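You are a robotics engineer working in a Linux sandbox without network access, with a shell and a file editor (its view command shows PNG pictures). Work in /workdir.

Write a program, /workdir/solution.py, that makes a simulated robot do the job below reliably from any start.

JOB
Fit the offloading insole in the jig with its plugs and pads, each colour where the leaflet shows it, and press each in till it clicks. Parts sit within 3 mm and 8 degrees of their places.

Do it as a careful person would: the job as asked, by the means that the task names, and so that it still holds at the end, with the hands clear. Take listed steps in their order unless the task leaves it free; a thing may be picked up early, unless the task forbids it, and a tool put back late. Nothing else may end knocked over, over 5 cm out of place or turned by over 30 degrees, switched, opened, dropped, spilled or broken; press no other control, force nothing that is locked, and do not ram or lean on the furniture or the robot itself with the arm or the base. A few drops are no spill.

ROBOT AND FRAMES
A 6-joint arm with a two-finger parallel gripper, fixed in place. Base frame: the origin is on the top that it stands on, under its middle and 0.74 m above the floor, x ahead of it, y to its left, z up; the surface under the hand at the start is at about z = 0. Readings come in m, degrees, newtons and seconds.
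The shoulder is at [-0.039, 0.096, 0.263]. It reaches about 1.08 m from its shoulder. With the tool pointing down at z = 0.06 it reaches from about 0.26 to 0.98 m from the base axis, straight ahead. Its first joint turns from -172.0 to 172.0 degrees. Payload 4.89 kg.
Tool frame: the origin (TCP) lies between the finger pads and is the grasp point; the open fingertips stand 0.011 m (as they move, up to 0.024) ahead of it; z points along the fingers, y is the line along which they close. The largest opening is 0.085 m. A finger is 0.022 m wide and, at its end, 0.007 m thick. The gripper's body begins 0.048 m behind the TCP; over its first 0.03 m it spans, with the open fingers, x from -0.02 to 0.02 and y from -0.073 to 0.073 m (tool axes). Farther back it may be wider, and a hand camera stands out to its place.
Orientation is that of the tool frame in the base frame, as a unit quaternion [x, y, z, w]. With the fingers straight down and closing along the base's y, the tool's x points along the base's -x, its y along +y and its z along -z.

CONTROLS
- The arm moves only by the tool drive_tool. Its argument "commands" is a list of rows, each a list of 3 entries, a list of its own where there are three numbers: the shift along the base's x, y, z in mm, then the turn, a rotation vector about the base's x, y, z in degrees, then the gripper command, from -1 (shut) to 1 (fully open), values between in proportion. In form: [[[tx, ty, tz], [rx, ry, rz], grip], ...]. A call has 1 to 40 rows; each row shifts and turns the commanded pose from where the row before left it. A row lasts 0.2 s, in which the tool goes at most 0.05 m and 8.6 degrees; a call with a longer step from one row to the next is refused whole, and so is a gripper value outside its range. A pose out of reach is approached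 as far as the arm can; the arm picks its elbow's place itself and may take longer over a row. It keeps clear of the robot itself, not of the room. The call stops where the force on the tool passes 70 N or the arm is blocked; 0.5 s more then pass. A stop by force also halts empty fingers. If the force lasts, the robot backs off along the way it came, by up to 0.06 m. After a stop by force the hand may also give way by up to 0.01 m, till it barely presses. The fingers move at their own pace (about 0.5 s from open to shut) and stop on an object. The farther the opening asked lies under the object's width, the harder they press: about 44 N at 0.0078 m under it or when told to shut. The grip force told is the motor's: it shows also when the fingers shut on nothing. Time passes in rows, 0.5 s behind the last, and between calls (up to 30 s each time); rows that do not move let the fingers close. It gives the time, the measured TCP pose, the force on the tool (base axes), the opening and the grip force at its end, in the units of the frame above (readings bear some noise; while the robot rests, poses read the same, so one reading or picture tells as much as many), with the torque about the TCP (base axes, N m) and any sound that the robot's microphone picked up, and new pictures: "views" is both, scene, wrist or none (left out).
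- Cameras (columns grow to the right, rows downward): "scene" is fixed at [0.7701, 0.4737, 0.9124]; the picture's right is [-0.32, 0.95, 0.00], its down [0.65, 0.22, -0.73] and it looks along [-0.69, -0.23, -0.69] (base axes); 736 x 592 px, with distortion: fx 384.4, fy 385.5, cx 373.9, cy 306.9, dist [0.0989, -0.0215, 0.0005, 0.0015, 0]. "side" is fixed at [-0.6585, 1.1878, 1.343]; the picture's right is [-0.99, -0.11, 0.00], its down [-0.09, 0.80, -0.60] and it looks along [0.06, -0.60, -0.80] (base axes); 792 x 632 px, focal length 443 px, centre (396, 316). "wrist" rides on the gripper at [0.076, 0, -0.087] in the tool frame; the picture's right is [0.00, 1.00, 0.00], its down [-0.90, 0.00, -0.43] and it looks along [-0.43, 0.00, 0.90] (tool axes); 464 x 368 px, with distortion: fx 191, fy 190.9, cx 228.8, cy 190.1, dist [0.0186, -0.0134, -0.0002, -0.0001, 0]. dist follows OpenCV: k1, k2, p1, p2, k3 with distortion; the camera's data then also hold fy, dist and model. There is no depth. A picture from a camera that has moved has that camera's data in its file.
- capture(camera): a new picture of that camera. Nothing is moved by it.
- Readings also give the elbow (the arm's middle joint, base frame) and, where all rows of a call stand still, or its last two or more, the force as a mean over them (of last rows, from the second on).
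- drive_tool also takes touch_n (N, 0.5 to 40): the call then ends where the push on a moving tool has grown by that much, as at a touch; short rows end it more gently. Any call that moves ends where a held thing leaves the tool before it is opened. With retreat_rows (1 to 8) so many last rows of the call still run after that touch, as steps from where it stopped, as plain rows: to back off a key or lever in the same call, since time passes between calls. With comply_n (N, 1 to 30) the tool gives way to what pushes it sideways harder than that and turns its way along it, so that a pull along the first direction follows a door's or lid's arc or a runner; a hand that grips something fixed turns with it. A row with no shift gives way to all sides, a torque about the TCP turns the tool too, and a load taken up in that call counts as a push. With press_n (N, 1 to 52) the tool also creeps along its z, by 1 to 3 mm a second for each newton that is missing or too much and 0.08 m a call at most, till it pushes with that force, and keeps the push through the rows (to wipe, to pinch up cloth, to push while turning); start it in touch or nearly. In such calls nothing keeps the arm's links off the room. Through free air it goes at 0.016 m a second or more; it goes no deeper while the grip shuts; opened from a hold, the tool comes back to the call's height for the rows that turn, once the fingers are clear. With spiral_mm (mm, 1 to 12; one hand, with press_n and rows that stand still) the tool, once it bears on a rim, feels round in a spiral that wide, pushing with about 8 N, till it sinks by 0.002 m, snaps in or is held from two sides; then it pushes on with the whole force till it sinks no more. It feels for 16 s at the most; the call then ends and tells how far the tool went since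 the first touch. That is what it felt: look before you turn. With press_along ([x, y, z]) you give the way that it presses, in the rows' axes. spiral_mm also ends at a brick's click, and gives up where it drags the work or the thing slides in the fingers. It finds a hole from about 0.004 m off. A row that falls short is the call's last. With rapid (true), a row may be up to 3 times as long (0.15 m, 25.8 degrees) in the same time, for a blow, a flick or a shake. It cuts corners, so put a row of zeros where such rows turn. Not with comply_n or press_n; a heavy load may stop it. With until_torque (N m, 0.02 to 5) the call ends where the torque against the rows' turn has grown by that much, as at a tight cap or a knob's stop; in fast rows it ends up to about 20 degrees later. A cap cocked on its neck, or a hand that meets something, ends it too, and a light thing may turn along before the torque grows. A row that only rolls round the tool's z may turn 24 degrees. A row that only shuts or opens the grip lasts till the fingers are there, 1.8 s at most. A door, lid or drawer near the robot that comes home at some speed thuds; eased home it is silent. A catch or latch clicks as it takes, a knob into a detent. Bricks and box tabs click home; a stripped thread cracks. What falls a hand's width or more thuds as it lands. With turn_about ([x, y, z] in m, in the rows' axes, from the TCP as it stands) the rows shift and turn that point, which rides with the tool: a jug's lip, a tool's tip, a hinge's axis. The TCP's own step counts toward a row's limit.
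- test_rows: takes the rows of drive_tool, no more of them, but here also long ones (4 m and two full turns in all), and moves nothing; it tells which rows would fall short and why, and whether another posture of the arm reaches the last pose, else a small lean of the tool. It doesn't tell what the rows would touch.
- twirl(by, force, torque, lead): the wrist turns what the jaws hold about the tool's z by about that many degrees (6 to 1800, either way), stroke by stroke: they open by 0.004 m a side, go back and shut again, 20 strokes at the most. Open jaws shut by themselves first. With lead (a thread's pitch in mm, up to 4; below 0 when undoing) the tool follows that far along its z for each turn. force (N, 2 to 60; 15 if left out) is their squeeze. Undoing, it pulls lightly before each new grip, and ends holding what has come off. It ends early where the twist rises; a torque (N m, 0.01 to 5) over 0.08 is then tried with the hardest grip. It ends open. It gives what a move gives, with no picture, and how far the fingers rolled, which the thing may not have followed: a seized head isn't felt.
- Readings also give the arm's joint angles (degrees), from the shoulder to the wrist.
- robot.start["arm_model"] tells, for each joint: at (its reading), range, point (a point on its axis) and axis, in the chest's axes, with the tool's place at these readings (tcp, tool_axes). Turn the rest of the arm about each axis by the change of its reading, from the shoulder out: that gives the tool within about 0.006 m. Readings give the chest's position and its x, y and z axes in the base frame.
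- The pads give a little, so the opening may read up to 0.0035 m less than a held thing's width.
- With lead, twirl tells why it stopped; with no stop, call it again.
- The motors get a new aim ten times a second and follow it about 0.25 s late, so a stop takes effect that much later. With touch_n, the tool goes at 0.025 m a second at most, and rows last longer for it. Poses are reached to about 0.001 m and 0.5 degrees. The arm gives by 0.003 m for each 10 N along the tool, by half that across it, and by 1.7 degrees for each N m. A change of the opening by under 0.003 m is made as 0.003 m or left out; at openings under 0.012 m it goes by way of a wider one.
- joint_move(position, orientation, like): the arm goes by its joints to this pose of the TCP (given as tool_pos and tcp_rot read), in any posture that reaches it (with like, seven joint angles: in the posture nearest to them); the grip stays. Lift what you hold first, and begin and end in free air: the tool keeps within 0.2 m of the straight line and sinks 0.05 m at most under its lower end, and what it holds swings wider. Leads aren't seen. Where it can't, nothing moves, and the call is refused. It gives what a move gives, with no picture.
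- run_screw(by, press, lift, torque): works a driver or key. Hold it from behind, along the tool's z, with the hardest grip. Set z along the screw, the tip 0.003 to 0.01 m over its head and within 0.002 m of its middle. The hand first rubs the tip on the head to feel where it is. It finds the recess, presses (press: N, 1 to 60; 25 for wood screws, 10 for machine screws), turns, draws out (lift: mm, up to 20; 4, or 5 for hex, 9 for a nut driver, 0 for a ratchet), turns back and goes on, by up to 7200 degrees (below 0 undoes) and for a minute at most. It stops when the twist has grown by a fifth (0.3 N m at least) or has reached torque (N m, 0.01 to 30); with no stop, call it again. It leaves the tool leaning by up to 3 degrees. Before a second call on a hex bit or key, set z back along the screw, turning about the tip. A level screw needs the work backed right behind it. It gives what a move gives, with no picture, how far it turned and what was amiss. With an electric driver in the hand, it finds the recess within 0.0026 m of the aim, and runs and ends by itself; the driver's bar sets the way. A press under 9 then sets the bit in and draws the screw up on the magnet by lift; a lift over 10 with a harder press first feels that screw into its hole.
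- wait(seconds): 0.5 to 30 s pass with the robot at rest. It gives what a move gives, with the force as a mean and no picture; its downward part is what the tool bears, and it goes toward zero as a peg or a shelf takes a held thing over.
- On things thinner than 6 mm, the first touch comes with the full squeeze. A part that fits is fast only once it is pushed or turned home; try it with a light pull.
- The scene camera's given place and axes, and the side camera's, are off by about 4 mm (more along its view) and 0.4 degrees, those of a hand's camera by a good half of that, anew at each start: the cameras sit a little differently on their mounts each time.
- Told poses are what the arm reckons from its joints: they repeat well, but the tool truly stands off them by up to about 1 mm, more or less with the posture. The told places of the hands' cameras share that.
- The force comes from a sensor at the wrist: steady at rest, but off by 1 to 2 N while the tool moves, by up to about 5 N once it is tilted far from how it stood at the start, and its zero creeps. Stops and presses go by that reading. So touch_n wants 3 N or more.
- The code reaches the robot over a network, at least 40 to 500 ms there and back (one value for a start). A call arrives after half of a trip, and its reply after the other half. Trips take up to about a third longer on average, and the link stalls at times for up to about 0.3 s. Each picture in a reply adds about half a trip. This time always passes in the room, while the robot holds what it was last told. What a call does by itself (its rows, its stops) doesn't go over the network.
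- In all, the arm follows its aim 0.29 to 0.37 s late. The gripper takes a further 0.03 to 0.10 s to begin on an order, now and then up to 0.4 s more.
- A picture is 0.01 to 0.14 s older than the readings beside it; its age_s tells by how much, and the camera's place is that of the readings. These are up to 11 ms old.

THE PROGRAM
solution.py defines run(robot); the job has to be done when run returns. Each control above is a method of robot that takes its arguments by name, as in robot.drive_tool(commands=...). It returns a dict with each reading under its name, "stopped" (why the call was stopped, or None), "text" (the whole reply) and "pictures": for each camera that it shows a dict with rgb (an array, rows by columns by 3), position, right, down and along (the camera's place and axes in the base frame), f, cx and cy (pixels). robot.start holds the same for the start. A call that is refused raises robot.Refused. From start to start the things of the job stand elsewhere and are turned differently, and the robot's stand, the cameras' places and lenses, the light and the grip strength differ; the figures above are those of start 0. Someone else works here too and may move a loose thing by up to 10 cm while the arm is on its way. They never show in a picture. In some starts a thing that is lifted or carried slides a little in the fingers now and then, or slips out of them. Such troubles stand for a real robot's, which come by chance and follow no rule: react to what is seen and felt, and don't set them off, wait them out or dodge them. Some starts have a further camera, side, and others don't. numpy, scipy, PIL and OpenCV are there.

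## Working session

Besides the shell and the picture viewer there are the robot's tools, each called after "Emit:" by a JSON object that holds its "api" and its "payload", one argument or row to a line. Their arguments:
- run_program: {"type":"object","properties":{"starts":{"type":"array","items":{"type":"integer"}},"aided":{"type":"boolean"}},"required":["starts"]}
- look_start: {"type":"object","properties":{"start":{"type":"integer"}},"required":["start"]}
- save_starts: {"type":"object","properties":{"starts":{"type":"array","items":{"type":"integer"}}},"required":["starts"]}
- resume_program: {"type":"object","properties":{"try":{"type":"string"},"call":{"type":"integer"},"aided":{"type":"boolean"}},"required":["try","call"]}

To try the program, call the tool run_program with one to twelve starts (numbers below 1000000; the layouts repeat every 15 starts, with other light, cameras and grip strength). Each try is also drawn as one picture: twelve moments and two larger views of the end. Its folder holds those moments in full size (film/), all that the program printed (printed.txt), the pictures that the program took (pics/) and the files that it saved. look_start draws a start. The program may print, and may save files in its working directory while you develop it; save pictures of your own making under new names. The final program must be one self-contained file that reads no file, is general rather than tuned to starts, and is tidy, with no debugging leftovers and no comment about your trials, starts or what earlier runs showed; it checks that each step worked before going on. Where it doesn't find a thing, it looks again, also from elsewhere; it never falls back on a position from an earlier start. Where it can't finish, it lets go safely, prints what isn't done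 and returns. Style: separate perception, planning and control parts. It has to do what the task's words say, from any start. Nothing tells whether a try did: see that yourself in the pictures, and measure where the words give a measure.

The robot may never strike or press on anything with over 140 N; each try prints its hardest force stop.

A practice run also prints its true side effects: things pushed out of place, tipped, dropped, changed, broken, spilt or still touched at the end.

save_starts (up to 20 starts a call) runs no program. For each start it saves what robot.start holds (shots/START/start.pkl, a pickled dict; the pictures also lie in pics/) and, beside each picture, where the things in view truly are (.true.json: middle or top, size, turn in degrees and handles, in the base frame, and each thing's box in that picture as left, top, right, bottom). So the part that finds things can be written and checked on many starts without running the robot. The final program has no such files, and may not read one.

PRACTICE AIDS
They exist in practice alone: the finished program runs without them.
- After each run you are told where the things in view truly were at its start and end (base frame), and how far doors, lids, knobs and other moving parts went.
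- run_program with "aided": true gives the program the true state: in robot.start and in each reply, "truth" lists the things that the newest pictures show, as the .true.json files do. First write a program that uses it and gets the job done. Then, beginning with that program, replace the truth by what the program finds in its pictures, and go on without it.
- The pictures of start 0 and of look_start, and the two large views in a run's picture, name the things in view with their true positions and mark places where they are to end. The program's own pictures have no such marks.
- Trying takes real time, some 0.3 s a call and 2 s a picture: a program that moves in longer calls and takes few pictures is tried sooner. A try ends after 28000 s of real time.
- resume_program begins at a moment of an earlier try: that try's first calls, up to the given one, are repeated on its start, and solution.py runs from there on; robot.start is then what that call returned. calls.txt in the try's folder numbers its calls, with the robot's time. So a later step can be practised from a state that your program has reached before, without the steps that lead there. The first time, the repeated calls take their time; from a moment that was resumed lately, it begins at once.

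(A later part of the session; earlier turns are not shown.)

```bash
cd /workdir && ls && wc -l src/*.py && cat dev/build.sh
```

```text
__pycache__
dev
pics
runs
shots
solution.py
src
src_016
src_019
src_020
src_020pre
src_021
start0
tab.py
   106 src/00_head.py
   146 src/10_kit.py
   127 src/20_see.py
   132 src/22_fit.py
   107 src/24_insole.py
    59 src/26_leaflet.py
   246 src/28_parts.py
   277 src/30_reach.py
   266 src/32_grasp.py
   189 src/40_arm.py
   256 src/42_job.py
   279 src/44_fitter.py
  2190 total
#!/bin/bash
# build.sh [final]
cd /workdir
cat src/*.py > dev/lib.py
if [ "$1" = final ]; then cp dev/lib.py solution.py; else cat dev/lib.py dev/debug.py $2 > solution.py; fi
python -m py_compile solution.py
```

```bash
cd /workdir && cat src/32_grasp.py
```

```text
# ======================================================================================
# Planning: grasps
# ======================================================================================

APPROACH = 0.03
HOVER = 0.016
FITTING_BITE = 0.5 * MM
SWINGS = sorted(range(-150, 181, 30), key=abs)


@dataclass
class Grip:
    """Two opposite places on a part, with points that each jaw should cover.

    A firm grip has a jaw flat on a side; skew is how far the two places are from facing each other.
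    """
    across: np.ndarray
    entry: np.ndarray
    middle: np.ndarray
    width: float
    contacts: np.ndarray
    firm: bool = True
    skew: float = 0.0

    def tool(self, roll=0, offset=0.0, bite=0.0):
        """The tool in the part's frame, rolled about the jaws' line, its tips a bite past the middle."""
        z = turn(self.across, roll) @ self.entry
        x = np.cross(self.across, z)
        return Pose(np.c_[x, self.across, z], self.middle - offset * x + (bite - fingertip_reach(self.width)) * z)

    def covered(self, tool):
        """The share of its points that the worse placed jaw has on its pad."""
        x, _, z = tool.inv()(self.contacts).transpose(2, 0, 1)
        return np.mean((np.abs(x) < FINGER_WIDTH / 2 - MM) & (z < fingertip_reach(self.width)), axis=1).min()


@functools.lru_cache(maxsize=None)
def wall_grips(shape):
    sides = np.roll(shape.outline, -1, axis=0) - shape.outline
    normals = np.round(np.degrees(np.arctan2(-sides[:, 0], sides[:, 1])), 2)
    wall = np.outer(np.linspace(shape.LEAD_IN, shape.WALL_TOP, 10), UP)
    grips = []
    for bearing in np.unique(np.r_[normals, normals + 180, np.arange(0, 360, 15)] % 360):
        along, across, _ = turn("z", bearing - 90).T
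        t, s = shape.outline @ along[:2], shape.outline @ across[:2]
        faces = [t[s > s.max() - 0.05 * MM], t[s < s.min() + 0.05 * MM]]
        low, high = max(face.min() for face in faces), min(face.max() for face in faces)
        firm = low < high + 0.5 * MM and max(map(len, faces)) > 1
        skew = np.degrees(np.arctan2(max(0.0, low - high), np.ptp(s)))
        if skew < 12:
            slack = max(0.0, 5 * MM - abs(high - low) / 2) if firm else 0.0
            at = (low + high) / 2 + np.clip(shape.centroid @ along - (low + high) / 2, -slack, slack)
            contacts = np.array([np.clip(at, face.min(), face.max()) * along + end * across + wall
                                 for face, end in zip(faces, (s.max(), s.min()))])
            grips.append(Grip(across, -UP, contacts.mean(axis=(0, 1)), np.ptp(s), contacts, firm, skew))
    return grips


def face_grips(shape):
    """Grips by the top and the underside, for a part that lies on its side."""
    a = np.radians(np.arange(0, 360, 36))
    patch = (5.5 * MM if shape.flat_top else 2 * MM) * np.c_[np.cos(a), np.sin(a)]
    contacts = np.array([at_height(patch, 0), at_height(patch, shape.height)])
    return [Grip(side * UP, shape.long_axis, shape.height / 2 * UP, shape.height, contacts) for side in (-1, 1)]


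def least_width(shape):
    return min(grip.width for grip in wall_grips(shape))


@functools.lru_cache(maxsize=None)
def finger_skin(width, gap):
    """Points (tool frame) round the space that the fingers' ends sweep as they close a gap on a part."""
    half, points = FINGER_WIDTH / 2, []
    for back in np.arange(0, 16, 3) * MM:
        outer = gap + np.interp(back, [0, 0.012], [FINGER_THICKNESS, 0.014])
        points += [(x, side * (width / 2 + y), fingertip_reach(width) - back)
                   for x in np.linspace(-half, half, 5) for y in np.linspace(0, outer, 4) for side in (-1, 1)
                   if back == 0 or y == outer or abs(x) == half]
    return np.array(points)


def free_gap(terrain, tool, width, bites=(0.0,)):
    """For each further advance of the tool, the widest room beside the part that the fingers have."""
    gaps = np.zeros(len(bites))
    for gap in (2.5 * MM, 5 * MM):
        points = tool(finger_skin(width, gap)) + np.multiply.outer(bites, tool.R[:, 2])[:, None]
        gaps[(points[..., 2] - terrain.under(points)).min(axis=1) > 1 * MM] = gap
    return gaps


def backed_off(tool, distance=APPROACH):
    return tool.shifted(-distance * tool.R[:, 2])


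@dataclass
class Plan:
    """Where to take a part and where to bring it; hold is the part's pose in the tool's frame."""
    pick: Pose
    drop: Pose
    hold: Pose
    width: float
    stance: Stance


def workable(room, tool, stance):
    return all(room.clearance(pose, stance, working=True) > 3 * MM for pose in (tool, backed_off(tool)))


def routable(room, plan, tool_now, flipped_now):
    """Whether clear routes lead to a plan's pick and, if the part is gripped there, on to its drop."""
    start = [tool_now] if plan.stance.flipped == flipped_now else room.flip_places(tool_now)[:1]
    stops = [*start, backed_off(plan.pick)] + ([plan.drop.shifted(APPROACH * UP)] if plan.width else [])
    return all(next(room.routes(a, b, plan.stance), None) is not None for a, b in zip(stops, stops[1:]))


def misgivings(pick, width, failed):
    """The cost of a pick for being like those of plans that failed, in its grip or in its very pose."""
    alike = [plan.pick for plan in failed if abs(plan.width - width) < 1.5 * MM]
    return sum(3 + 6 * (np.linalg.norm(pick.step_from(other) / [1, 1, 1, 2, 2, 2]) < 12) for other in alike)


def plan_fitting(part, socket, room, tool_now, flipped_now, failed):
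    """A straight grip from above on an upright part that also reaches its socket, or None."""
    mouth, narrowest = socket.mouth(room.insole), least_width(part.shape)
    options = []
    for grip, flipped in itertools.product(wall_grips(part.shape), (False, True)):
        grasp = grip.tool(bite=FITTING_BITE)
        pick = part.pose @ grasp
        gap, doubt = free_gap(part.terrain, pick, grip.width)[0], misgivings(pick, grip.width, failed)
        stance = Stance(flipped, grip.width + 2 * gap)
        if grip.firm and grip.width < 1.12 * narrowest and gap and doubt < 18 and workable(room, pick, stance):
            for equivalent in part.shape.equivalents():
                drop = mouth @ equivalent @ grasp
                now, at_pick, at_drop = (room.coordinates(tool, flipped)[3] for tool in (tool_now, pick, drop))
                behind_camera = np.linalg.norm((drop([0.08, 0, 0]) - room.insole.p)[:2])
                cost = (abs(at_pick - now) / 200 + abs(at_drop - at_pick) / 100 + behind_camera / 0.08
                        + (grip.width - narrowest - gap) / MM + doubt + 8 * (flipped != flipped_now))
                options.append((cost, Plan(pick, drop, (equivalent @ grasp).inv() @ equivalent, grip.width, stance)))
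    options.sort(key=lambda option: option[0])
    return next((plan for _, plan in options
                 if workable(room, plan.drop, plan.stance) and routable(room, plan, tool_now, flipped_now)), None)


def best_release(shape, hold, width):
    """The tool's tilt that leaves a held part most nearly upright: cost, tilt and the tool's height."""
    tilts = np.arange(-60, 26, 5)
    ups = -np.c_[np.sin(np.radians(tilts)), np.zeros(len(tilts)), np.cos(np.radians(tilts))]
    lean = np.degrees(np.arccos(np.clip(ups @ hold.R[:, 2], -1, 1)))
    heights = hold(shape.points) @ ups.T
    lowest = np.minimum(heights.min(axis=0), (finger_corners(width) @ ups.T).min(axis=0) - MM)
    fall = heights.min(axis=0) - lowest
    on_long_side = np.ptp(heights, axis=0) < 1.3 * least_width(shape)
    outcome = np.minimum.reduce([np.where(lean < 32, lean / 10, 99),
                                 np.where(on_long_side, 12 + np.abs(lean - 85) / 5, 99), 24 + (180 - lean) / 8])
    costs = outcome + fall / (1.5 * MM) + 99 * (fall > 5 * MM) + np.abs(tilts) / 40
    k = np.argmin(costs)
    return costs[k], tilts[k], -lowest[k]


def awkward_grasps(part):
    """Grasps on a part however it lies, each with its cost and the best way to put the part down.

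    The hand may come in aslant to the grip, away from an obstacle; the jaws then turn the part straight.
    """
    bites = np.arange(4, -4.1, -1) * MM
    grips = wall_grips(part.shape) + face_grips(part.shape)
    for grip, roll, slant in itertools.product(grips, range(-180, 180, 10), (0, -12, 12, -22, 22)):
        R = turn(grip.tool(roll).R[:, 0], slant)
        lying = part.pose @ Pose(R, grip.middle - R @ grip.middle)
        axes = (lying @ grip.tool(roll)).R
        dip, cant, lean = (angle_between(axis, UP) - rest for axis, rest in zip(axes.T, (90, 90, 180)))
        if abs(lean) > 72 or abs(cant) > 38 or dip > 35:
            continue
        for offset in np.array([-8.5, -6, -3, 0, 3, 6, 8.5]) * MM:
            gaps = np.minimum(free_gap(part.terrain, lying @ grip.tool(roll, offset), grip.width, bites),
                              (MAX_OPENING - grip.width) / 2)
            for k in np.flatnonzero(gaps > abs(slant) / 12 * 2 * MM)[:3:2]:
                grasp = grip.tool(roll, offset, bites[k])
                covered = grip.covered(part.pose.inv() @ lying @ grasp)
                if covered >= 0.2:
                    cost, tilt, height = best_release(part.shape, grasp.inv(), grip.width)
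                    cost += (8 * max(0, 0.7 - covered) + 0.6 * max(0, 2 - bites[k] / MM) + (5 - gaps[k] / MM) / 2
                             + abs(lean) / 40 + abs(cant) / 15 + abs(slant) / 8 + (offset / 0.007) ** 2
                             + (not grip.firm) + grip.skew / 5)
                    if cost < 90:
                        yield cost, lying @ grasp, grasp.inv(), grip.width, gaps[k], tilt, height


def plan_release(room, spots, hold, shape, tilt, height, tool_now, stance):
    """The tool pose that puts a held part down on the first of the spots that it can reach."""
    heading = room.coordinates(tool_now, stance.flipped)[3]
    for spot, swing in itertools.product(spots, SWINGS):
        R = hand_down(heading + swing) @ turn("y", -tilt)
        drop = Pose(R, spot - R @ hold(shape.centre) * [1, 1, 0] + height * UP)
        if room.clearance(drop, stance, working=True) > 6 * MM and workable(room, drop, stance):
            return drop
    return None


def plan_moving(part, room, spots, tool_now, flipped_now, failed):
    """A plan that brings a part to a free spot, as nearly upright as one grip can; or None."""
    options = [(cost + misgivings(pick, width, failed) + 2.5 * (flipped != flipped_now),
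                Stance(flipped, width + 2 * gap), pick, hold, width, tilt, height)
               for cost, pick, hold, width, gap, tilt, height in awkward_grasps(part) for flipped in (False, True)]
    for _, stance, pick, hold, width, tilt, height in sorted(options, key=lambda option: option[0]):
        if workable(room, pick, stance):
            drop = plan_release(room, spots[stance.flipped], hold, part.shape, tilt, height, pick, stance)
            plan = Plan(pick, drop, hold, width, stance)
            if drop is not None and routable(room, plan, tool_now, flipped_now):
                return plan
    return None


def hemmed_in(part, shift, room):
    """How little room the hand would have round a part after a shift."""
    corners = part.pose(part.shape.points) + shift
    middle, floor = part.position + shift, corners[:, 2].min() + 3 * MM
    rings = corners + np.multiply.outer(np.arange(0, 16, 2) * MM, unit((corners - middle) * [1, 1, 0]))
    headroom = min(box_distance(middle[:2], *STAND_PLATE[:, :2]), room.wall_distance(middle[None])[0])
    return 1.5 * (part.terrain.under(rings).max(axis=1) > floor).sum() + max(0.0, 0.06 - headroom) / 0.005


def strokes(part, room):
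    """Straight slides that a part is free to make and that give it more room, with their costs."""
    corners, present = part.pose(part.shape.points), hemmed_in(part, np.zeros(3), room)
    for bearing, length in itertools.product(range(0, 360, 10), (0.02, 0.035, 0.05)):
        stroke = length * turn("z", bearing)[:, 0]
        heights = part.terrain.under(corners + np.linspace(0, stroke, 13)[:, None])
        rubbing = np.mean(heights > corners[:, 2].min() + 3 * MM, axis=1)
        cost = hemmed_in(part, stroke, room)
        if cost < present and rubbing[-1] <= rubbing[0] and rubbing.max() < rubbing[0] + 0.2:
            yield cost, stroke


def pushers(part, stroke):
    """Poses of the shut fingers behind a part from which they can make a stroke, with their costs."""
    corners, way, side = part.pose(part.shape.points), unit(stroke), np.cross(UP, unit(stroke))
    bearing = np.degrees(np.arctan2(way[1], way[0]))
    for swing, tilt, height in itertools.product(SWINGS, (0, 20, -20, 40, -40, -50, -60), (3 * MM, 6 * MM)):
        R = hand_down(bearing + swing) @ turn("y", -tilt)
        tool = Pose(R, (corners[:, 2].min() + height - (finger_skin(0, 0) @ R[2]).min()) * UP)
        skin = tool(finger_skin(0, 0))
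        blade = skin[skin[:, 2] < corners[:, 2].max() + MM]
        front = blade[blade @ way > (blade @ way).max() - 3 * MM].mean(axis=0)
        for aside in (0, -3 * MM, 3 * MM):
            shift = (((corners @ way).min() - (blade @ way).max() - 2 * MM) * way
                     + ((part.position - front) @ side + aside) * side)
            swept = skin + shift + np.linspace(0, stroke, 13)[:, None]
            if (swept[..., 2] - part.terrain.under(swept)).min() > MM:
                yield (height + abs(aside)) / (3 * MM) + abs(tilt) / 40 + abs(wrap(swing, 90)) / 15, tool.shifted(shift)


def plan_pushing(part, room, tool_now, flipped_now, failed):
    """A stroke of the shut fingertips, from pick to drop, that slides a part into the open; or None."""
    options = [(cost + effort + misgivings(pick, 0, failed) + 2.5 * (flipped != flipped_now),
                Plan(pick, pick.shifted(stroke), pick.inv() @ part.pose, 0, Stance(flipped, 0)))
               for cost, stroke in strokes(part, room) for effort, pick in pushers(part, stroke)
               for flipped in (False, True)]
    for _, plan in sorted(options, key=lambda option: option[0]):
        tools = (Pose(plan.pick.R, point) for point in np.linspace(plan.pick.p, plan.drop.p, 5))
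        if all(workable(room, tool, plan.stance) for tool in tools) and routable(room, plan, tool_now, flipped_now):
            return plan
    return None
```

```bash
cd /workdir && cat src/44_fitter.py
```

```text
# ======================================================================================
# Control: the job
# ======================================================================================

class Fitter:
    """Takes the parts to their sockets and presses them home."""

    ATTEMPTS = 14
    SQUEEZE = 7 * MM
    ENTRY = 2.9 * MM
    MOST_FORCE = 57
    STIFFNESS = 10 / (3 * MM)

    def __init__(self, arm, scout):
        self.arm, self.scout, self.room = arm, scout, arm.room
        self.in_hand = None

    def fit(self, socket, colour):
        """Fits one part till it clicks; one that lies awkwardly is first set upright."""
        near, places, failed, nudged = socket.mouth(self.room.insole).p, [], [], False
        for _ in range(self.ATTEMPTS):
            try:
                lead = self.scout.search(colour, near)
                near = lead.position
                if not nudged and self.scout.lies_on(lead, socket):
                    nudged = True
                    self.hover_over(socket)
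                    return self.press(socket, colour)
                self.arm.set_posture(self.posture(near, socket))
                part = self.scout.measure(lead)
                now = self.arm.tool, self.arm.flipped
                plan = plan_fitting(part, socket, self.room, *now, failed) if part.upright else None
                if plan is not None:
                    self.take(part, plan, failed)
                    self.insert(socket, plan)
                    return self.press(socket, colour)
                places.append(part.position)
                near, nudged = self.rearrange(part, self.scout.spots_for(places, socket), failed), False
            except Setback as setback:
                print(f"{socket.name}: {setback}; trying again")
                near = self.recover(socket, near)
                if isinstance(setback, InsoleMoved):
                    self.scout.relocate_insole()
        raise Unfinished(f"the {colour} part could not be fitted")

    def posture(self, position, socket):
        """Whether to flip the wrist so as to reach a part and, if it can be, its socket too."""
        at_part, at_socket = (self.room.postures_at(p) for p in (position, socket.middle(self.room.insole)))
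        if not at_part:
            return bool(np.linalg.norm(position[:2]) < 0.5)
        return min(at_part, key=lambda flipped: (flipped not in at_socket, flipped != self.arm.flipped))

    def rearrange(self, part, spots, failed):
        """Carries an awkward part to a free spot, or slides it into the open; tells where it then lies."""
        now = self.arm.tool, self.arm.flipped
        plan = plan_moving(part, self.room, spots, *now, failed)
        if plan is not None:
            self.take(part, plan, failed)
            return self.put_down(plan.drop)
        plan = plan_pushing(part, self.room, *now, failed)
        if plan is None:
            raise Setback(f"there is no room to grip the {part.colour} part")
        failed.append(plan)
        return self.push(part, plan)

    def push(self, part, plan):
        """Slides a part with the shut fingertips, stopping at any resistance; tells where it then lies."""
        arm = self.arm
        self.scout.expect(part.colour, part.position)
        arm.set_posture(plan.stance.flipped)
        arm.go(backed_off(plan.pick), plan.stance.opening)
        if arm.feel(plan.pick, force=5) < 2.5 * MM:
            arm.feel(plan.drop, 0, 6)
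        place = arm.tool(plan.hold(part.shape.centre))
        arm.line(backed_off(arm.commanded), 0.01)
        self.scout.keep(self.scout.sightings[:-1] + [Sighting(part.colour, place)])
        return place

    def take(self, part, plan, failed):
        """Grips a part and lifts it; a plan that fails in this is added to the failed ones."""
        arm = self.arm
        failed.append(plan)
        self.scout.expect(part.colour, part.position)
        arm.set_posture(plan.stance.flipped)
        arm.go(backed_off(plan.pick), plan.stance.opening)
        if arm.feel(plan.pick, force=5) < 2.5 * MM:
            arm.grip(plan.width - self.SQUEEZE)
        if not arm.holds(plan.width):
            arm.grip(plan.stance.opening)
            arm.line(backed_off(plan.pick))
            raise Setback(f"the {part.colour} part wasn't gripped")
        self.scout.keep(self.scout.sightings[:-1])
        self.in_hand = (part, plan)
        plan.hold = plan.hold.shifted(arm.tool.inv()(plan.pick.p) * [1, 0, 1])
        arm.line(backed_off(plan.pick), 0.01)
        self.check_hold()
        failed.pop()

    def check_hold(self):
        part, plan = self.in_hand
        if not self.arm.holds(plan.width):
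            raise Setback(f"the {part.colour} part slipped")

    def put_down(self, drop):
        """Lowers the held part till it touches, lets go, and tells where it lies."""
        arm, (part, plan) = self.arm, self.in_hand
        arm.go(drop.shifted(APPROACH * UP))
        arm.feel(drop.shifted(-0.8 * MM * UP), 12 * MM)
        place = arm.tool(plan.hold(part.shape.centre))
        self.let_go(plan.width + 10 * MM)
        arm.line(backed_off(arm.commanded, 0.02).shifted(0.02 * UP), 0.01)
        self.scout.expect(part.colour, place)
        return place

    def let_go(self, opening):
        self.arm.grip(min(opening, MAX_OPENING))
        self.in_hand = None

    def recover(self, socket, near):
        """Frees the hand after a setback and tells where to look for the part next."""
        if self.in_hand is None:
            return near
        arm, (part, plan) = self.arm, self.in_hand
        _, tilt, height = best_release(part.shape, plan.hold, plan.width)
        spots = self.scout.spots_for([arm.tool.p], socket)[arm.flipped]
        drop = plan_release(self.room, spots, plan.hold, part.shape, tilt, height - 2 * MM, arm.tool, plan.stance)
        for place in (drop or plan.pick, plan.pick):
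            if arm.reading["finger_force"] > 4:
                with contextlib.suppress(Setback):
                    return self.put_down(place)
        if arm.reading["finger_force"] > 4:
            arm.feel(Pose(arm.tool.R, [*arm.tool.p[:2], fingertip_reach(plan.width)]), 0.03)
            self.let_go(plan.width + 10 * MM)
            arm.rise(0.04)
        self.in_hand, place = None, np.r_[arm.tool([0, 0, 0.024])[:2], LYING_HEIGHT]
        self.scout.expect(part.colour, place)
        return place

    def measure_hold(self, view, leeway, clutter=0):
        """The held part's pose in the hand from a picture; None if it isn't within a leeway of the known one."""
        part, plan = self.in_hand
        hold = fit_held(view, part.shape, plan.hold, clutter)
        return hold if hold is not None and abs(hold.p[0] - plan.hold.p[0]) < leeway else None

    def aim(self, socket, plan):
        """From a picture of both, the tool pose that puts the held part in its socket's mouth.

        Rims behind the part can confuse its outline, so a doubtful look is repeated from elsewhere.
        """
        arm, shape = self.arm, socket.shape
        for back in (3 * MM, 10 * MM, -4 * MM):
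            arm.line(plan.drop.shifted(HOVER * UP - back * plan.drop.R[:, 0]), 0.008)
            self.check_hold()
            view = arm.look()
            hidden = view.hand_mask() | view.fill([(view.tool @ plan.hold)(shape.points)], 5)
            fit, share = fit_insole(view, self.room.insole, [1.5, 1.5, 0.4, 0.1, 0.1, 0.3], self.scout.empty, hidden)
            if share < 0.6:
                raise InsoleMoved("the insole isn't where it was")
            hold = self.measure_hold(view, 1.2 * MM, rim_mask(view, fit.pose))
            if hold is not None:
                plan.hold = plan.hold.nudged(hold.step_from(plan.hold) / 2)
                held, mouth = view.tool @ plan.hold, socket.mouth(fit.pose)
                spin = turn("z", wrap(mouth.yaw - held.yaw, 360 / shape.symmetry))
                return Pose(spin @ view.tool.R, mouth.p + spin @ (view.tool.p - held.p))
        raise Setback("the part has shifted in the fingers")

    def insert(self, socket, plan):
        """Brings the held part into the mouth of its pocket and lets go."""
        arm = self.arm
        hold = self.measure_hold(arm.look(), 1.8 * MM)
        if hold is None:
            raise Setback("the part doesn't sit in the fingers as planned")
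        plan.hold = hold
        arm.go(plan.drop.shifted(APPROACH * UP))
        if not self.enter(self.aim(socket, plan)):
            arm.rise(HOVER, 4 * MM)
            raise Setback("the part doesn't enter its pocket")
        self.check_hold()
        self.let_go(plan.width + 6 * MM)
        arm.rise(socket.shape.height + 8 * MM, 0.008)

    def enter(self, mouth):
        """Lowers the part past the rim, circling while it bears on it; tells whether it is in.

        A load that circling doesn't shift, at some depth, is that of the fingertips on a neighbour.
        """
        arm, rest = self.arm, self.arm.upward_force
        arm.line_up(mouth.shifted(3 * MM * UP))
        arm.drive([lift((mouth.p[2] - self.ENTRY - arm.commanded.p[2]) / 4)] * 4)
        if arm.upward_force - rest < 2.5 and mouth.p[2] - arm.tool.p[2] > 1.8 * MM:
            return True
        for radius, depth in ((1.3, 1.9 * MM), (1.9, 1.5 * MM), (2.6, 1.5 * MM)):
            self.check_hold()
            ease = lift(max(0.0, arm.upward_force - rest - 5) / self.STIFFNESS)
            arm.drive([ease, *circling(radius), -ease, lift(0)])
            if mouth.p[2] - arm.tool.p[2] > depth:
                return True
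        return False

    def hover_over(self, socket):
        """Brings the empty hand over a socket."""
        arm, point = self.arm, socket.middle(self.room.insole)
        arm.set_posture(self.posture(point, socket))
        heading = self.room.coordinates(arm.tool, arm.flipped)[3]
        tools = [Pose(hand_down(heading + swing), point + 0.025 * UP) for swing in SWINGS]
        tool = next((tool for tool in tools if workable(self.room, tool, Stance(arm.flipped))), tools[0])
        arm.go(tool.shifted(APPROACH * UP), REST_OPENING)

    def press(self, socket, colour):
        """Presses the part with the shut fingertips, harder by degrees, till it clicks."""
        arm, clicks, middle = self.arm, self.arm.clicks, socket.middle(self.room.insole)
        seated = Pose(arm.commanded.R, middle + (socket.shape.height - POCKET_DEPTH + fingertip_reach(0)) * UP)
        arm.asked = 0.0
        arm.drive(arm.steps_to(seated.shifted(0.015 * UP), 0.008) + [lift(0)] * 2)
        rest = arm.upward_force
        if not self.bed_in(seated):
            arm.rise(0.03)
            self.scout.expect(colour, middle)
            raise Setback("the part lies askew on its pocket")
        for _ in range(9):
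            missing = self.MOST_FORCE - (arm.upward_force - rest)
            if arm.clicks > clicks or missing < 4:
                break
            arm.drive([lift(-min(10, missing) / self.STIFFNESS / 2)] * 2)
        arm.line(seated.shifted(0.035 * UP), 0.012)
        self.scout.keep([s for s in self.scout.sightings if np.linalg.norm((s.position - middle)[:2]) > 0.015])
        if arm.clicks == clicks and self.scout.lacking([(socket, colour)]):
            self.scout.expect(colour, middle)
            raise Setback("the part isn't in its pocket")
        self.scout.filled.append(socket)
        if arm.clicks == clicks:
            raise Unfinished(f"the {colour} part was pressed, but no click was heard")

    def bed_in(self, seated):
        """Feels for the part and nudges it while it stands too high; tells whether it has sunk in."""
        arm = self.arm
        for x, y in ((3, 0), (-3, 0), (0, 3), (0, -3), (0, 0)):
            if arm.feel(seated.shifted(-2 * MM * UP), 0.01, 5) < 6 * MM:
                return True
            slide = np.r_[seated.R @ [x, y, 0], 0, 0, 0]
            arm.drive([lift(-2 * MM)] * 2 + [slide, lift(0), lift(8 * MM), -slide])
        return False


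def fit_all(steps, fitter, scout):
    """Works through the steps, looks the insole over, and returns the sockets that are done."""
    done = set()
    for _ in range(2):
        for socket, colour in steps:
            if socket in done:
                continue
            try:
                fitter.fit(socket, colour)
                done.add(socket)
                print(f"{socket.name}: the {colour} part clicked in")
            except (Unfinished, Setback) as reason:
                print(f"{socket.name}: {reason}")
        with contextlib.suppress(Setback):
            done -= scout.lacking(steps)
        if len(done) == len(steps):
            break
        scout.start_afresh(done)
    return done


def run(robot):
    arm, done = Arm(robot), set()
    scout = Scout(arm)
    try:
        scout.find_insole()
        steps = scout.read_leaflet()
        scout.survey_boards()
        done = fit_all(steps, Fitter(arm, scout), scout)
    except (Unfinished, Setback) as reason:
        print(f"Stopped: {reason}")
    undone = [socket.name for socket in SOCKETS if socket not in done]
    print("Not done: " + ", ".join(undone) if undone else "All parts are fitted.")
```

```bash
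cd /workdir && dev/build.sh final && awk 'length>120' solution.py | wc -l && python3 -c "import solution" && cat src/42_job.py
```

```text
0


# ======================================================================================
# Control: finding the kit and its parts
# ======================================================================================

class Scout:
    """Moves the hand camera about and keeps track of where everything is."""

    def __init__(self, arm):
        self.arm, self.room = arm, arm.room
        self.palette = None
        self.sightings = []
        self.false_leads = []
        self.spots = []
        self.filled = []

    def rough_insoles(self):
        """Likely poses of the insole: from the first pictures, then from a sweep of the hand camera."""
        for name, picture in sorted(self.arm.robot.start["pictures"].items()):
            view = View(picture)
            if name == "wrist":
                view.tool, view.opening = self.arm.tool, self.arm.opening
            yield search_insole(view)
        for bearing in (0, 45, 90, -45, -90):
            self.room.insole = self.room.leaflet = None
            self.arm.rise(0.36 - self.arm.tool.p[2])
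            self.arm.go(Pose(hand_down(bearing), turn("z", bearing) @ [0.5, 0, 0.36]), REST_OPENING)
            yield search_insole(self.arm.look())

    def find_insole(self):
        for score, insole in self.rough_insoles():
            if score > 0.4:
                self.room.insole, self.room.leaflet_play = insole, 0.03
                self.room.leaflet = insole @ Pose(p=[0.01, 0.21, -INSOLE_TOP])
                with contextlib.suppress(Setback):
                    if self.measure_insole():
                        return
        raise Unfinished("the insole was not found")

    def measure_insole(self):
        """Views the insole from all sides, which also calibrates the camera's mount and colours."""
        score, insole = search_insole(self.arm.view(self.room.insole.p, 0.24), self.room.insole.p[:2], 0.3, 3 * MM)
        if score < 0.4:
            return False
        self.room.insole = insole
        views, fits = [], []
        for swing in (90, 0, -90, 180, 45, -135):
            view = self.arm.view(insole.p, 0.16, 5, insole.yaw + swing)
            fit, share = fit_insole(view, insole, [6, 6, 6, 1, 1, 3], SOCKETS, view.hand_mask(), (10, 6, 4, 2, 1.5))
            if share > 0.7:
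                views.append(view)
                fits.append(fit)
            if len(views) == 4:
                break
        if len(views) < 3:
            return False
        self.arm.camera_offset, self.room.insole = calibrate(views, fits, fits[0].pose)
        for view in views:
            view.camera = view.told @ self.arm.camera_offset
        self.palette = Palette(insole_colour(views, self.room.insole))
        self.spots += [spot for view in views for spot in free_spots(view, self.palette, self.room.insole)]
        return True

    def read_leaflet(self):
        """The sockets with their colours, in the order of the leaflet's steps."""
        for (distance, slant), aside in itertools.product(((0.17, 35), (0.14, 50), (0.24, 40)), (0, -0.04, 0.04)):
            guess = self.room.leaflet
            try:
                view = self.arm.view(guess(on_plan([0, 0]) + [aside, 0, 0]), distance, slant, guess.yaw + 90)
            except Setback:
                continue
            leaflet = locate_leaflet(view, self.palette, guess)
            if leaflet is not None:
                self.room.leaflet, self.room.leaflet_play = leaflet, 3 * MM
                colours = read_colours(view, self.palette, leaflet)
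                if colours is not None:
                    return sorted(colours.items(), key=lambda step: STEP_ORDER.index(step[1]))
        raise Unfinished("the leaflet could not be read")

    def note(self, view):
        """Replaces what was known of the area in view by what this picture shows."""
        insole = self.room.insole
        seated = [socket.mouth(insole)(socket.shape.points - POCKET_DEPTH * UP) for socket in self.filled]
        hidden = view.hand_mask() | view.fill([leaflet_solid(self.room.leaflet)] + seated, 1)
        fresh = sight_parts(view, self.palette, hidden)
        for sighting in fresh:
            x, y, _ = insole.inv()(sighting.position)
            by_the_stops = -0.02 < cv2.pointPolygonTest(np.float32(INSOLE_EDGE), (x, y), True) < 0.004
            sighting.doubt += 2 * (by_the_stops and sighting.colour in ("yellow", "orange"))
            sighting.doubt += 10 * (max(0, abs(x) - 0.55) + max(0, abs(y - 0.03) - 0.2))
        fresh = [sighting for sighting in fresh if sighting.doubt < 3]

        def outdated(old):
            around = old.position + 0.025 * np.array([[1, 1, 0], [1, -1, 0], [-1, 1, 0], [-1, -1, 0]])
            return (well_seen(view, around) & (view.look_up(around, hidden)[0] == 0)).all() or any(
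                new.colour == old.colour and np.linalg.norm(new.position - old.position) < 0.02 for new in fresh)
        self.keep([old for old in self.sightings if not outdated(old)] + fresh)
        return fresh

    def keep(self, sightings):
        self.sightings = sightings
        self.room.parts = np.array([[*s.position[:2], SHAPE_OF[s.colour].radius + 4 * MM, 0.032]
                                    for s in sightings if s.doubt < 1.5]).reshape(-1, 4)

    def expect(self, colour, position):
        self.keep(self.sightings + [Sighting(colour, position)])

    def survey(self, places, distance, swing=0):
        for x, y in places:
            try:
                view = self.arm.view(self.room.insole([x, y, 0]), distance, 5, self.room.insole.yaw + swing)
            except Setback:
                continue
            self.note(view)
            self.spots += free_spots(view, self.palette, self.room.insole)
            self.room.heaps = np.vstack([self.room.heaps, find_heaps(view, self.palette, self.room.insole)])

    def survey_boards(self):
        self.survey([(0.24, 0.04), (0.42, 0.04), (-0.24, 0.04), (-0.42, 0.04)], 0.29)

    def leads(self, colour, near):
        """The sightings of a colour that are still worth a closer look, the likeliest first."""
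        def doubt(sighting):
            return sighting.doubt + sum(name == colour and np.linalg.norm(place - sighting.position) < 0.015
                                        for name, place in self.false_leads)
        leads = [sighting for sighting in self.sightings if sighting.colour == colour and doubt(sighting) < 3]
        return sorted(leads, key=lambda s: max(doubt(s), 0.5) + min(np.linalg.norm(s.position - near), 0.5) * 3)

    def search(self, colour, near):
        """The best lead for a colour; looks further and further afield until there is one."""
        x, y, _ = self.room.insole.inv()(near)
        sweeps = [([(x, min(y, 0.12))], 0.29, 180)]
        places = [(along, 0.03) for along in (-0.45, -0.23, 0, 0.23, 0.45)]
        places += [place[:2] for place in self.room.insole.inv()(UNDER_THE_STAND) if place[1] > -0.15]
        sweeps += [([place], 0.29, 180) for place in sorted(places, key=lambda p: np.hypot(p[0] - x, p[1] - y))]
        sweeps += [([(along, across)], 0.22, swing) for across, swing in ((0.17, 90), (-0.15, -90))
                   for along in (-0.55, -0.33, -0.11, 0.11, 0.33, 0.55)]
        for sweep in sweeps:
            leads = self.leads(colour, near)
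            if leads and leads[0].doubt < 1.5:
                break
            self.survey(*sweep)
        leads = self.leads(colour, near)
        if not leads:
            raise Unfinished(f"no {colour} part was found")
        return leads[0]

    def lies_on(self, lead, socket):
        """Whether a lead at a pocket proves, at a look, to be a part that lies over its middle."""
        middle = socket.middle(self.room.insole)
        if np.linalg.norm((lead.position - middle)[:2]) > 0.015:
            return False
        view = self.arm.view(middle, 0.18)
        blobs = find_blobs(view, self.palette, lead.colour, view.hand_mask())
        return any(np.linalg.norm((view.on_plane([blob.pixel], INSOLE_TOP + 3 * MM)[0] - middle)[:2]) < 6 * MM
                   for blob in blobs)

    def measure(self, lead):
        """Returns the part that lies at a lead; a lead that can't be confirmed is doubted from then on."""
        try:
            return self.inspect(lead)
        except Setback:
            self.false_leads.append((lead.colour, lead.position))
            raise

    def inspect(self, lead):
        """Looks at a lead from several sides and fits the part's shape to what is seen."""
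        colour, shape = lead.colour, SHAPE_OF[lead.colour]
        view = self.arm.view(lead.position, 0.18)
        self.keep([sighting for sighting in self.sightings if sighting is not lead])
        fresh = [sighting for sighting in self.note(view) if sighting.colour == colour]
        target = min(fresh, key=lambda s: np.linalg.norm(s.position - lead.position) + 0.02 * s.doubt, default=None)
        if target is None or np.linalg.norm(target.position - lead.position) > 0.05:
            raise Setback(f"the {colour} part isn't where it was")
        lead.position = target.position

        outlines = [Outline(target.blob, view.hand_mask())]
        close_up = 0.045 + 2.2 * shape.radius
        whole = max(0.12, 0.1 + shape.radius)
        for distance, slant in ((whole, 33), (whole, 33), (close_up, 33) if shape.flat_top else (whole, 40)):
            self.add_outline(outlines, distance, slant)
        pose, misfit = fit_part(shape, outlines)
        if misfit > 1.8 or not -4 * MM < pose(shape.points)[:, 2].min() < INSOLE_TOP + 8 * MM:
            raise Setback(f"what was seen doesn't match the {colour} part")

        known = True
        if shape.flat_top:
            evidence = right_way_up(shape, pose, outlines[-1])
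            while abs(evidence) < 1 and len(outlines) < 8:
                self.add_outline(outlines, close_up, 33)
                evidence += right_way_up(shape, pose, outlines[-1])
            pose, known = (pose if evidence > -0.1 else shape.overturned(pose)), evidence != 0
        self.keep([sighting for sighting in self.sightings if sighting is not target])
        terrain = Terrain(target, self.sightings, self.palette, self.room.insole, pose.p)
        return Part(colour, shape, pose, terrain, known)

    def add_outline(self, outlines, distance, slant):
        blobs = [outline.blob for outline in outlines]
        middle = triangulate(blobs)
        view = self.arm.view(middle, distance, slant, taken=[middle - blob.view.camera.p for blob in blobs[-2:]])
        pixel, scale = view.project(middle), view.focal[0] / np.linalg.norm(middle - view.camera.p)
        shape = SHAPE_OF[blobs[0].colour]
        near = [blob for blob in find_blobs(view, self.palette, blobs[0].colour, view.hand_mask(),
                                            0.15 * shape.area * scale ** 2)
                if np.linalg.norm(blob.pixel - pixel) < (0.017 + shape.radius) * scale]
        if not near:
            raise Setback(f"the {blobs[0].colour} part is out of sight")
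        outlines.append(Outline(min(near, key=lambda blob: np.linalg.norm(blob.pixel - pixel)), view.hand_mask()))

    def spots_for(self, places, socket):
        """For each wrist posture, the free spots from which the socket can be reached, the handiest first.

        The places are those where the part has lain, the present one last; spots there are avoided.
        """
        goal = socket.mouth(self.room.insole).p
        at_goal = set(self.room.postures_at(goal))
        spots = [(spot, at_goal & set(self.room.postures_at(spot)))
                 for spot in np.unique(np.round(self.spots, 4), axis=0).reshape(-1, 3)
                 if all(np.linalg.norm(spot[:2] - post[:2]) > post[2] + 0.06 for post in self.room.parts)]
        spots = [(spot, postures) for spot, postures in spots if postures]
        spots.sort(key=lambda entry: (np.sum(np.linalg.norm(entry[0] - places, axis=1) < 0.04),
                                      np.linalg.norm(entry[0] - goal) + np.linalg.norm(entry[0] - places[-1])))
        return {flipped: [spot for spot, _ in sorted(spots, key=lambda entry: flipped not in entry[1])]
                for flipped in (False, True)}

    def relocate_insole(self):
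        """Finds the insole afresh near its last place."""
        view = self.arm.view(self.room.insole.p, 0.26)
        score, guess = search_insole(view, self.room.insole.p[:2], 0.3, 3 * MM)
        fit, share = fit_insole(view, guess, [6, 6, 1.5, 1, 0.5, 3], self.empty, view.hand_mask(), (8, 5, 3, 1.5))
        if score > 0.3 and share > 0.6:
            self.room.insole = fit.pose

    def lacking(self, steps):
        """The sockets that don't show their colour in either of two views of the insole."""
        insole, lacking = self.room.insole, dict(steps)
        for swing in (90, -90):
            view = self.arm.view(insole.p, 0.22, 5, insole.yaw + swing)
            for socket, colour in list(lacking.items()):
                top = socket.mouth(insole)(at_height(0.6 * socket.shape.outline, 2 * MM))
                if np.mean(view.look_up(top, self.palette.label(view))[0] == self.palette.index(colour)) >= 0.5:
                    del lacking[socket]
            if not lacking:
                break
        return set(lacking)

    def start_afresh(self, filled):
        """Forgets all doubts, so that the parts which are still wanted are sought anew."""
        self.filled, self.false_leads = list(filled), []
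        self.survey([(0, 0.03)], 0.29)
        self.survey_boards()

    @property
    def empty(self):
        return [socket for socket in SOCKETS if socket not in self.filled]
```

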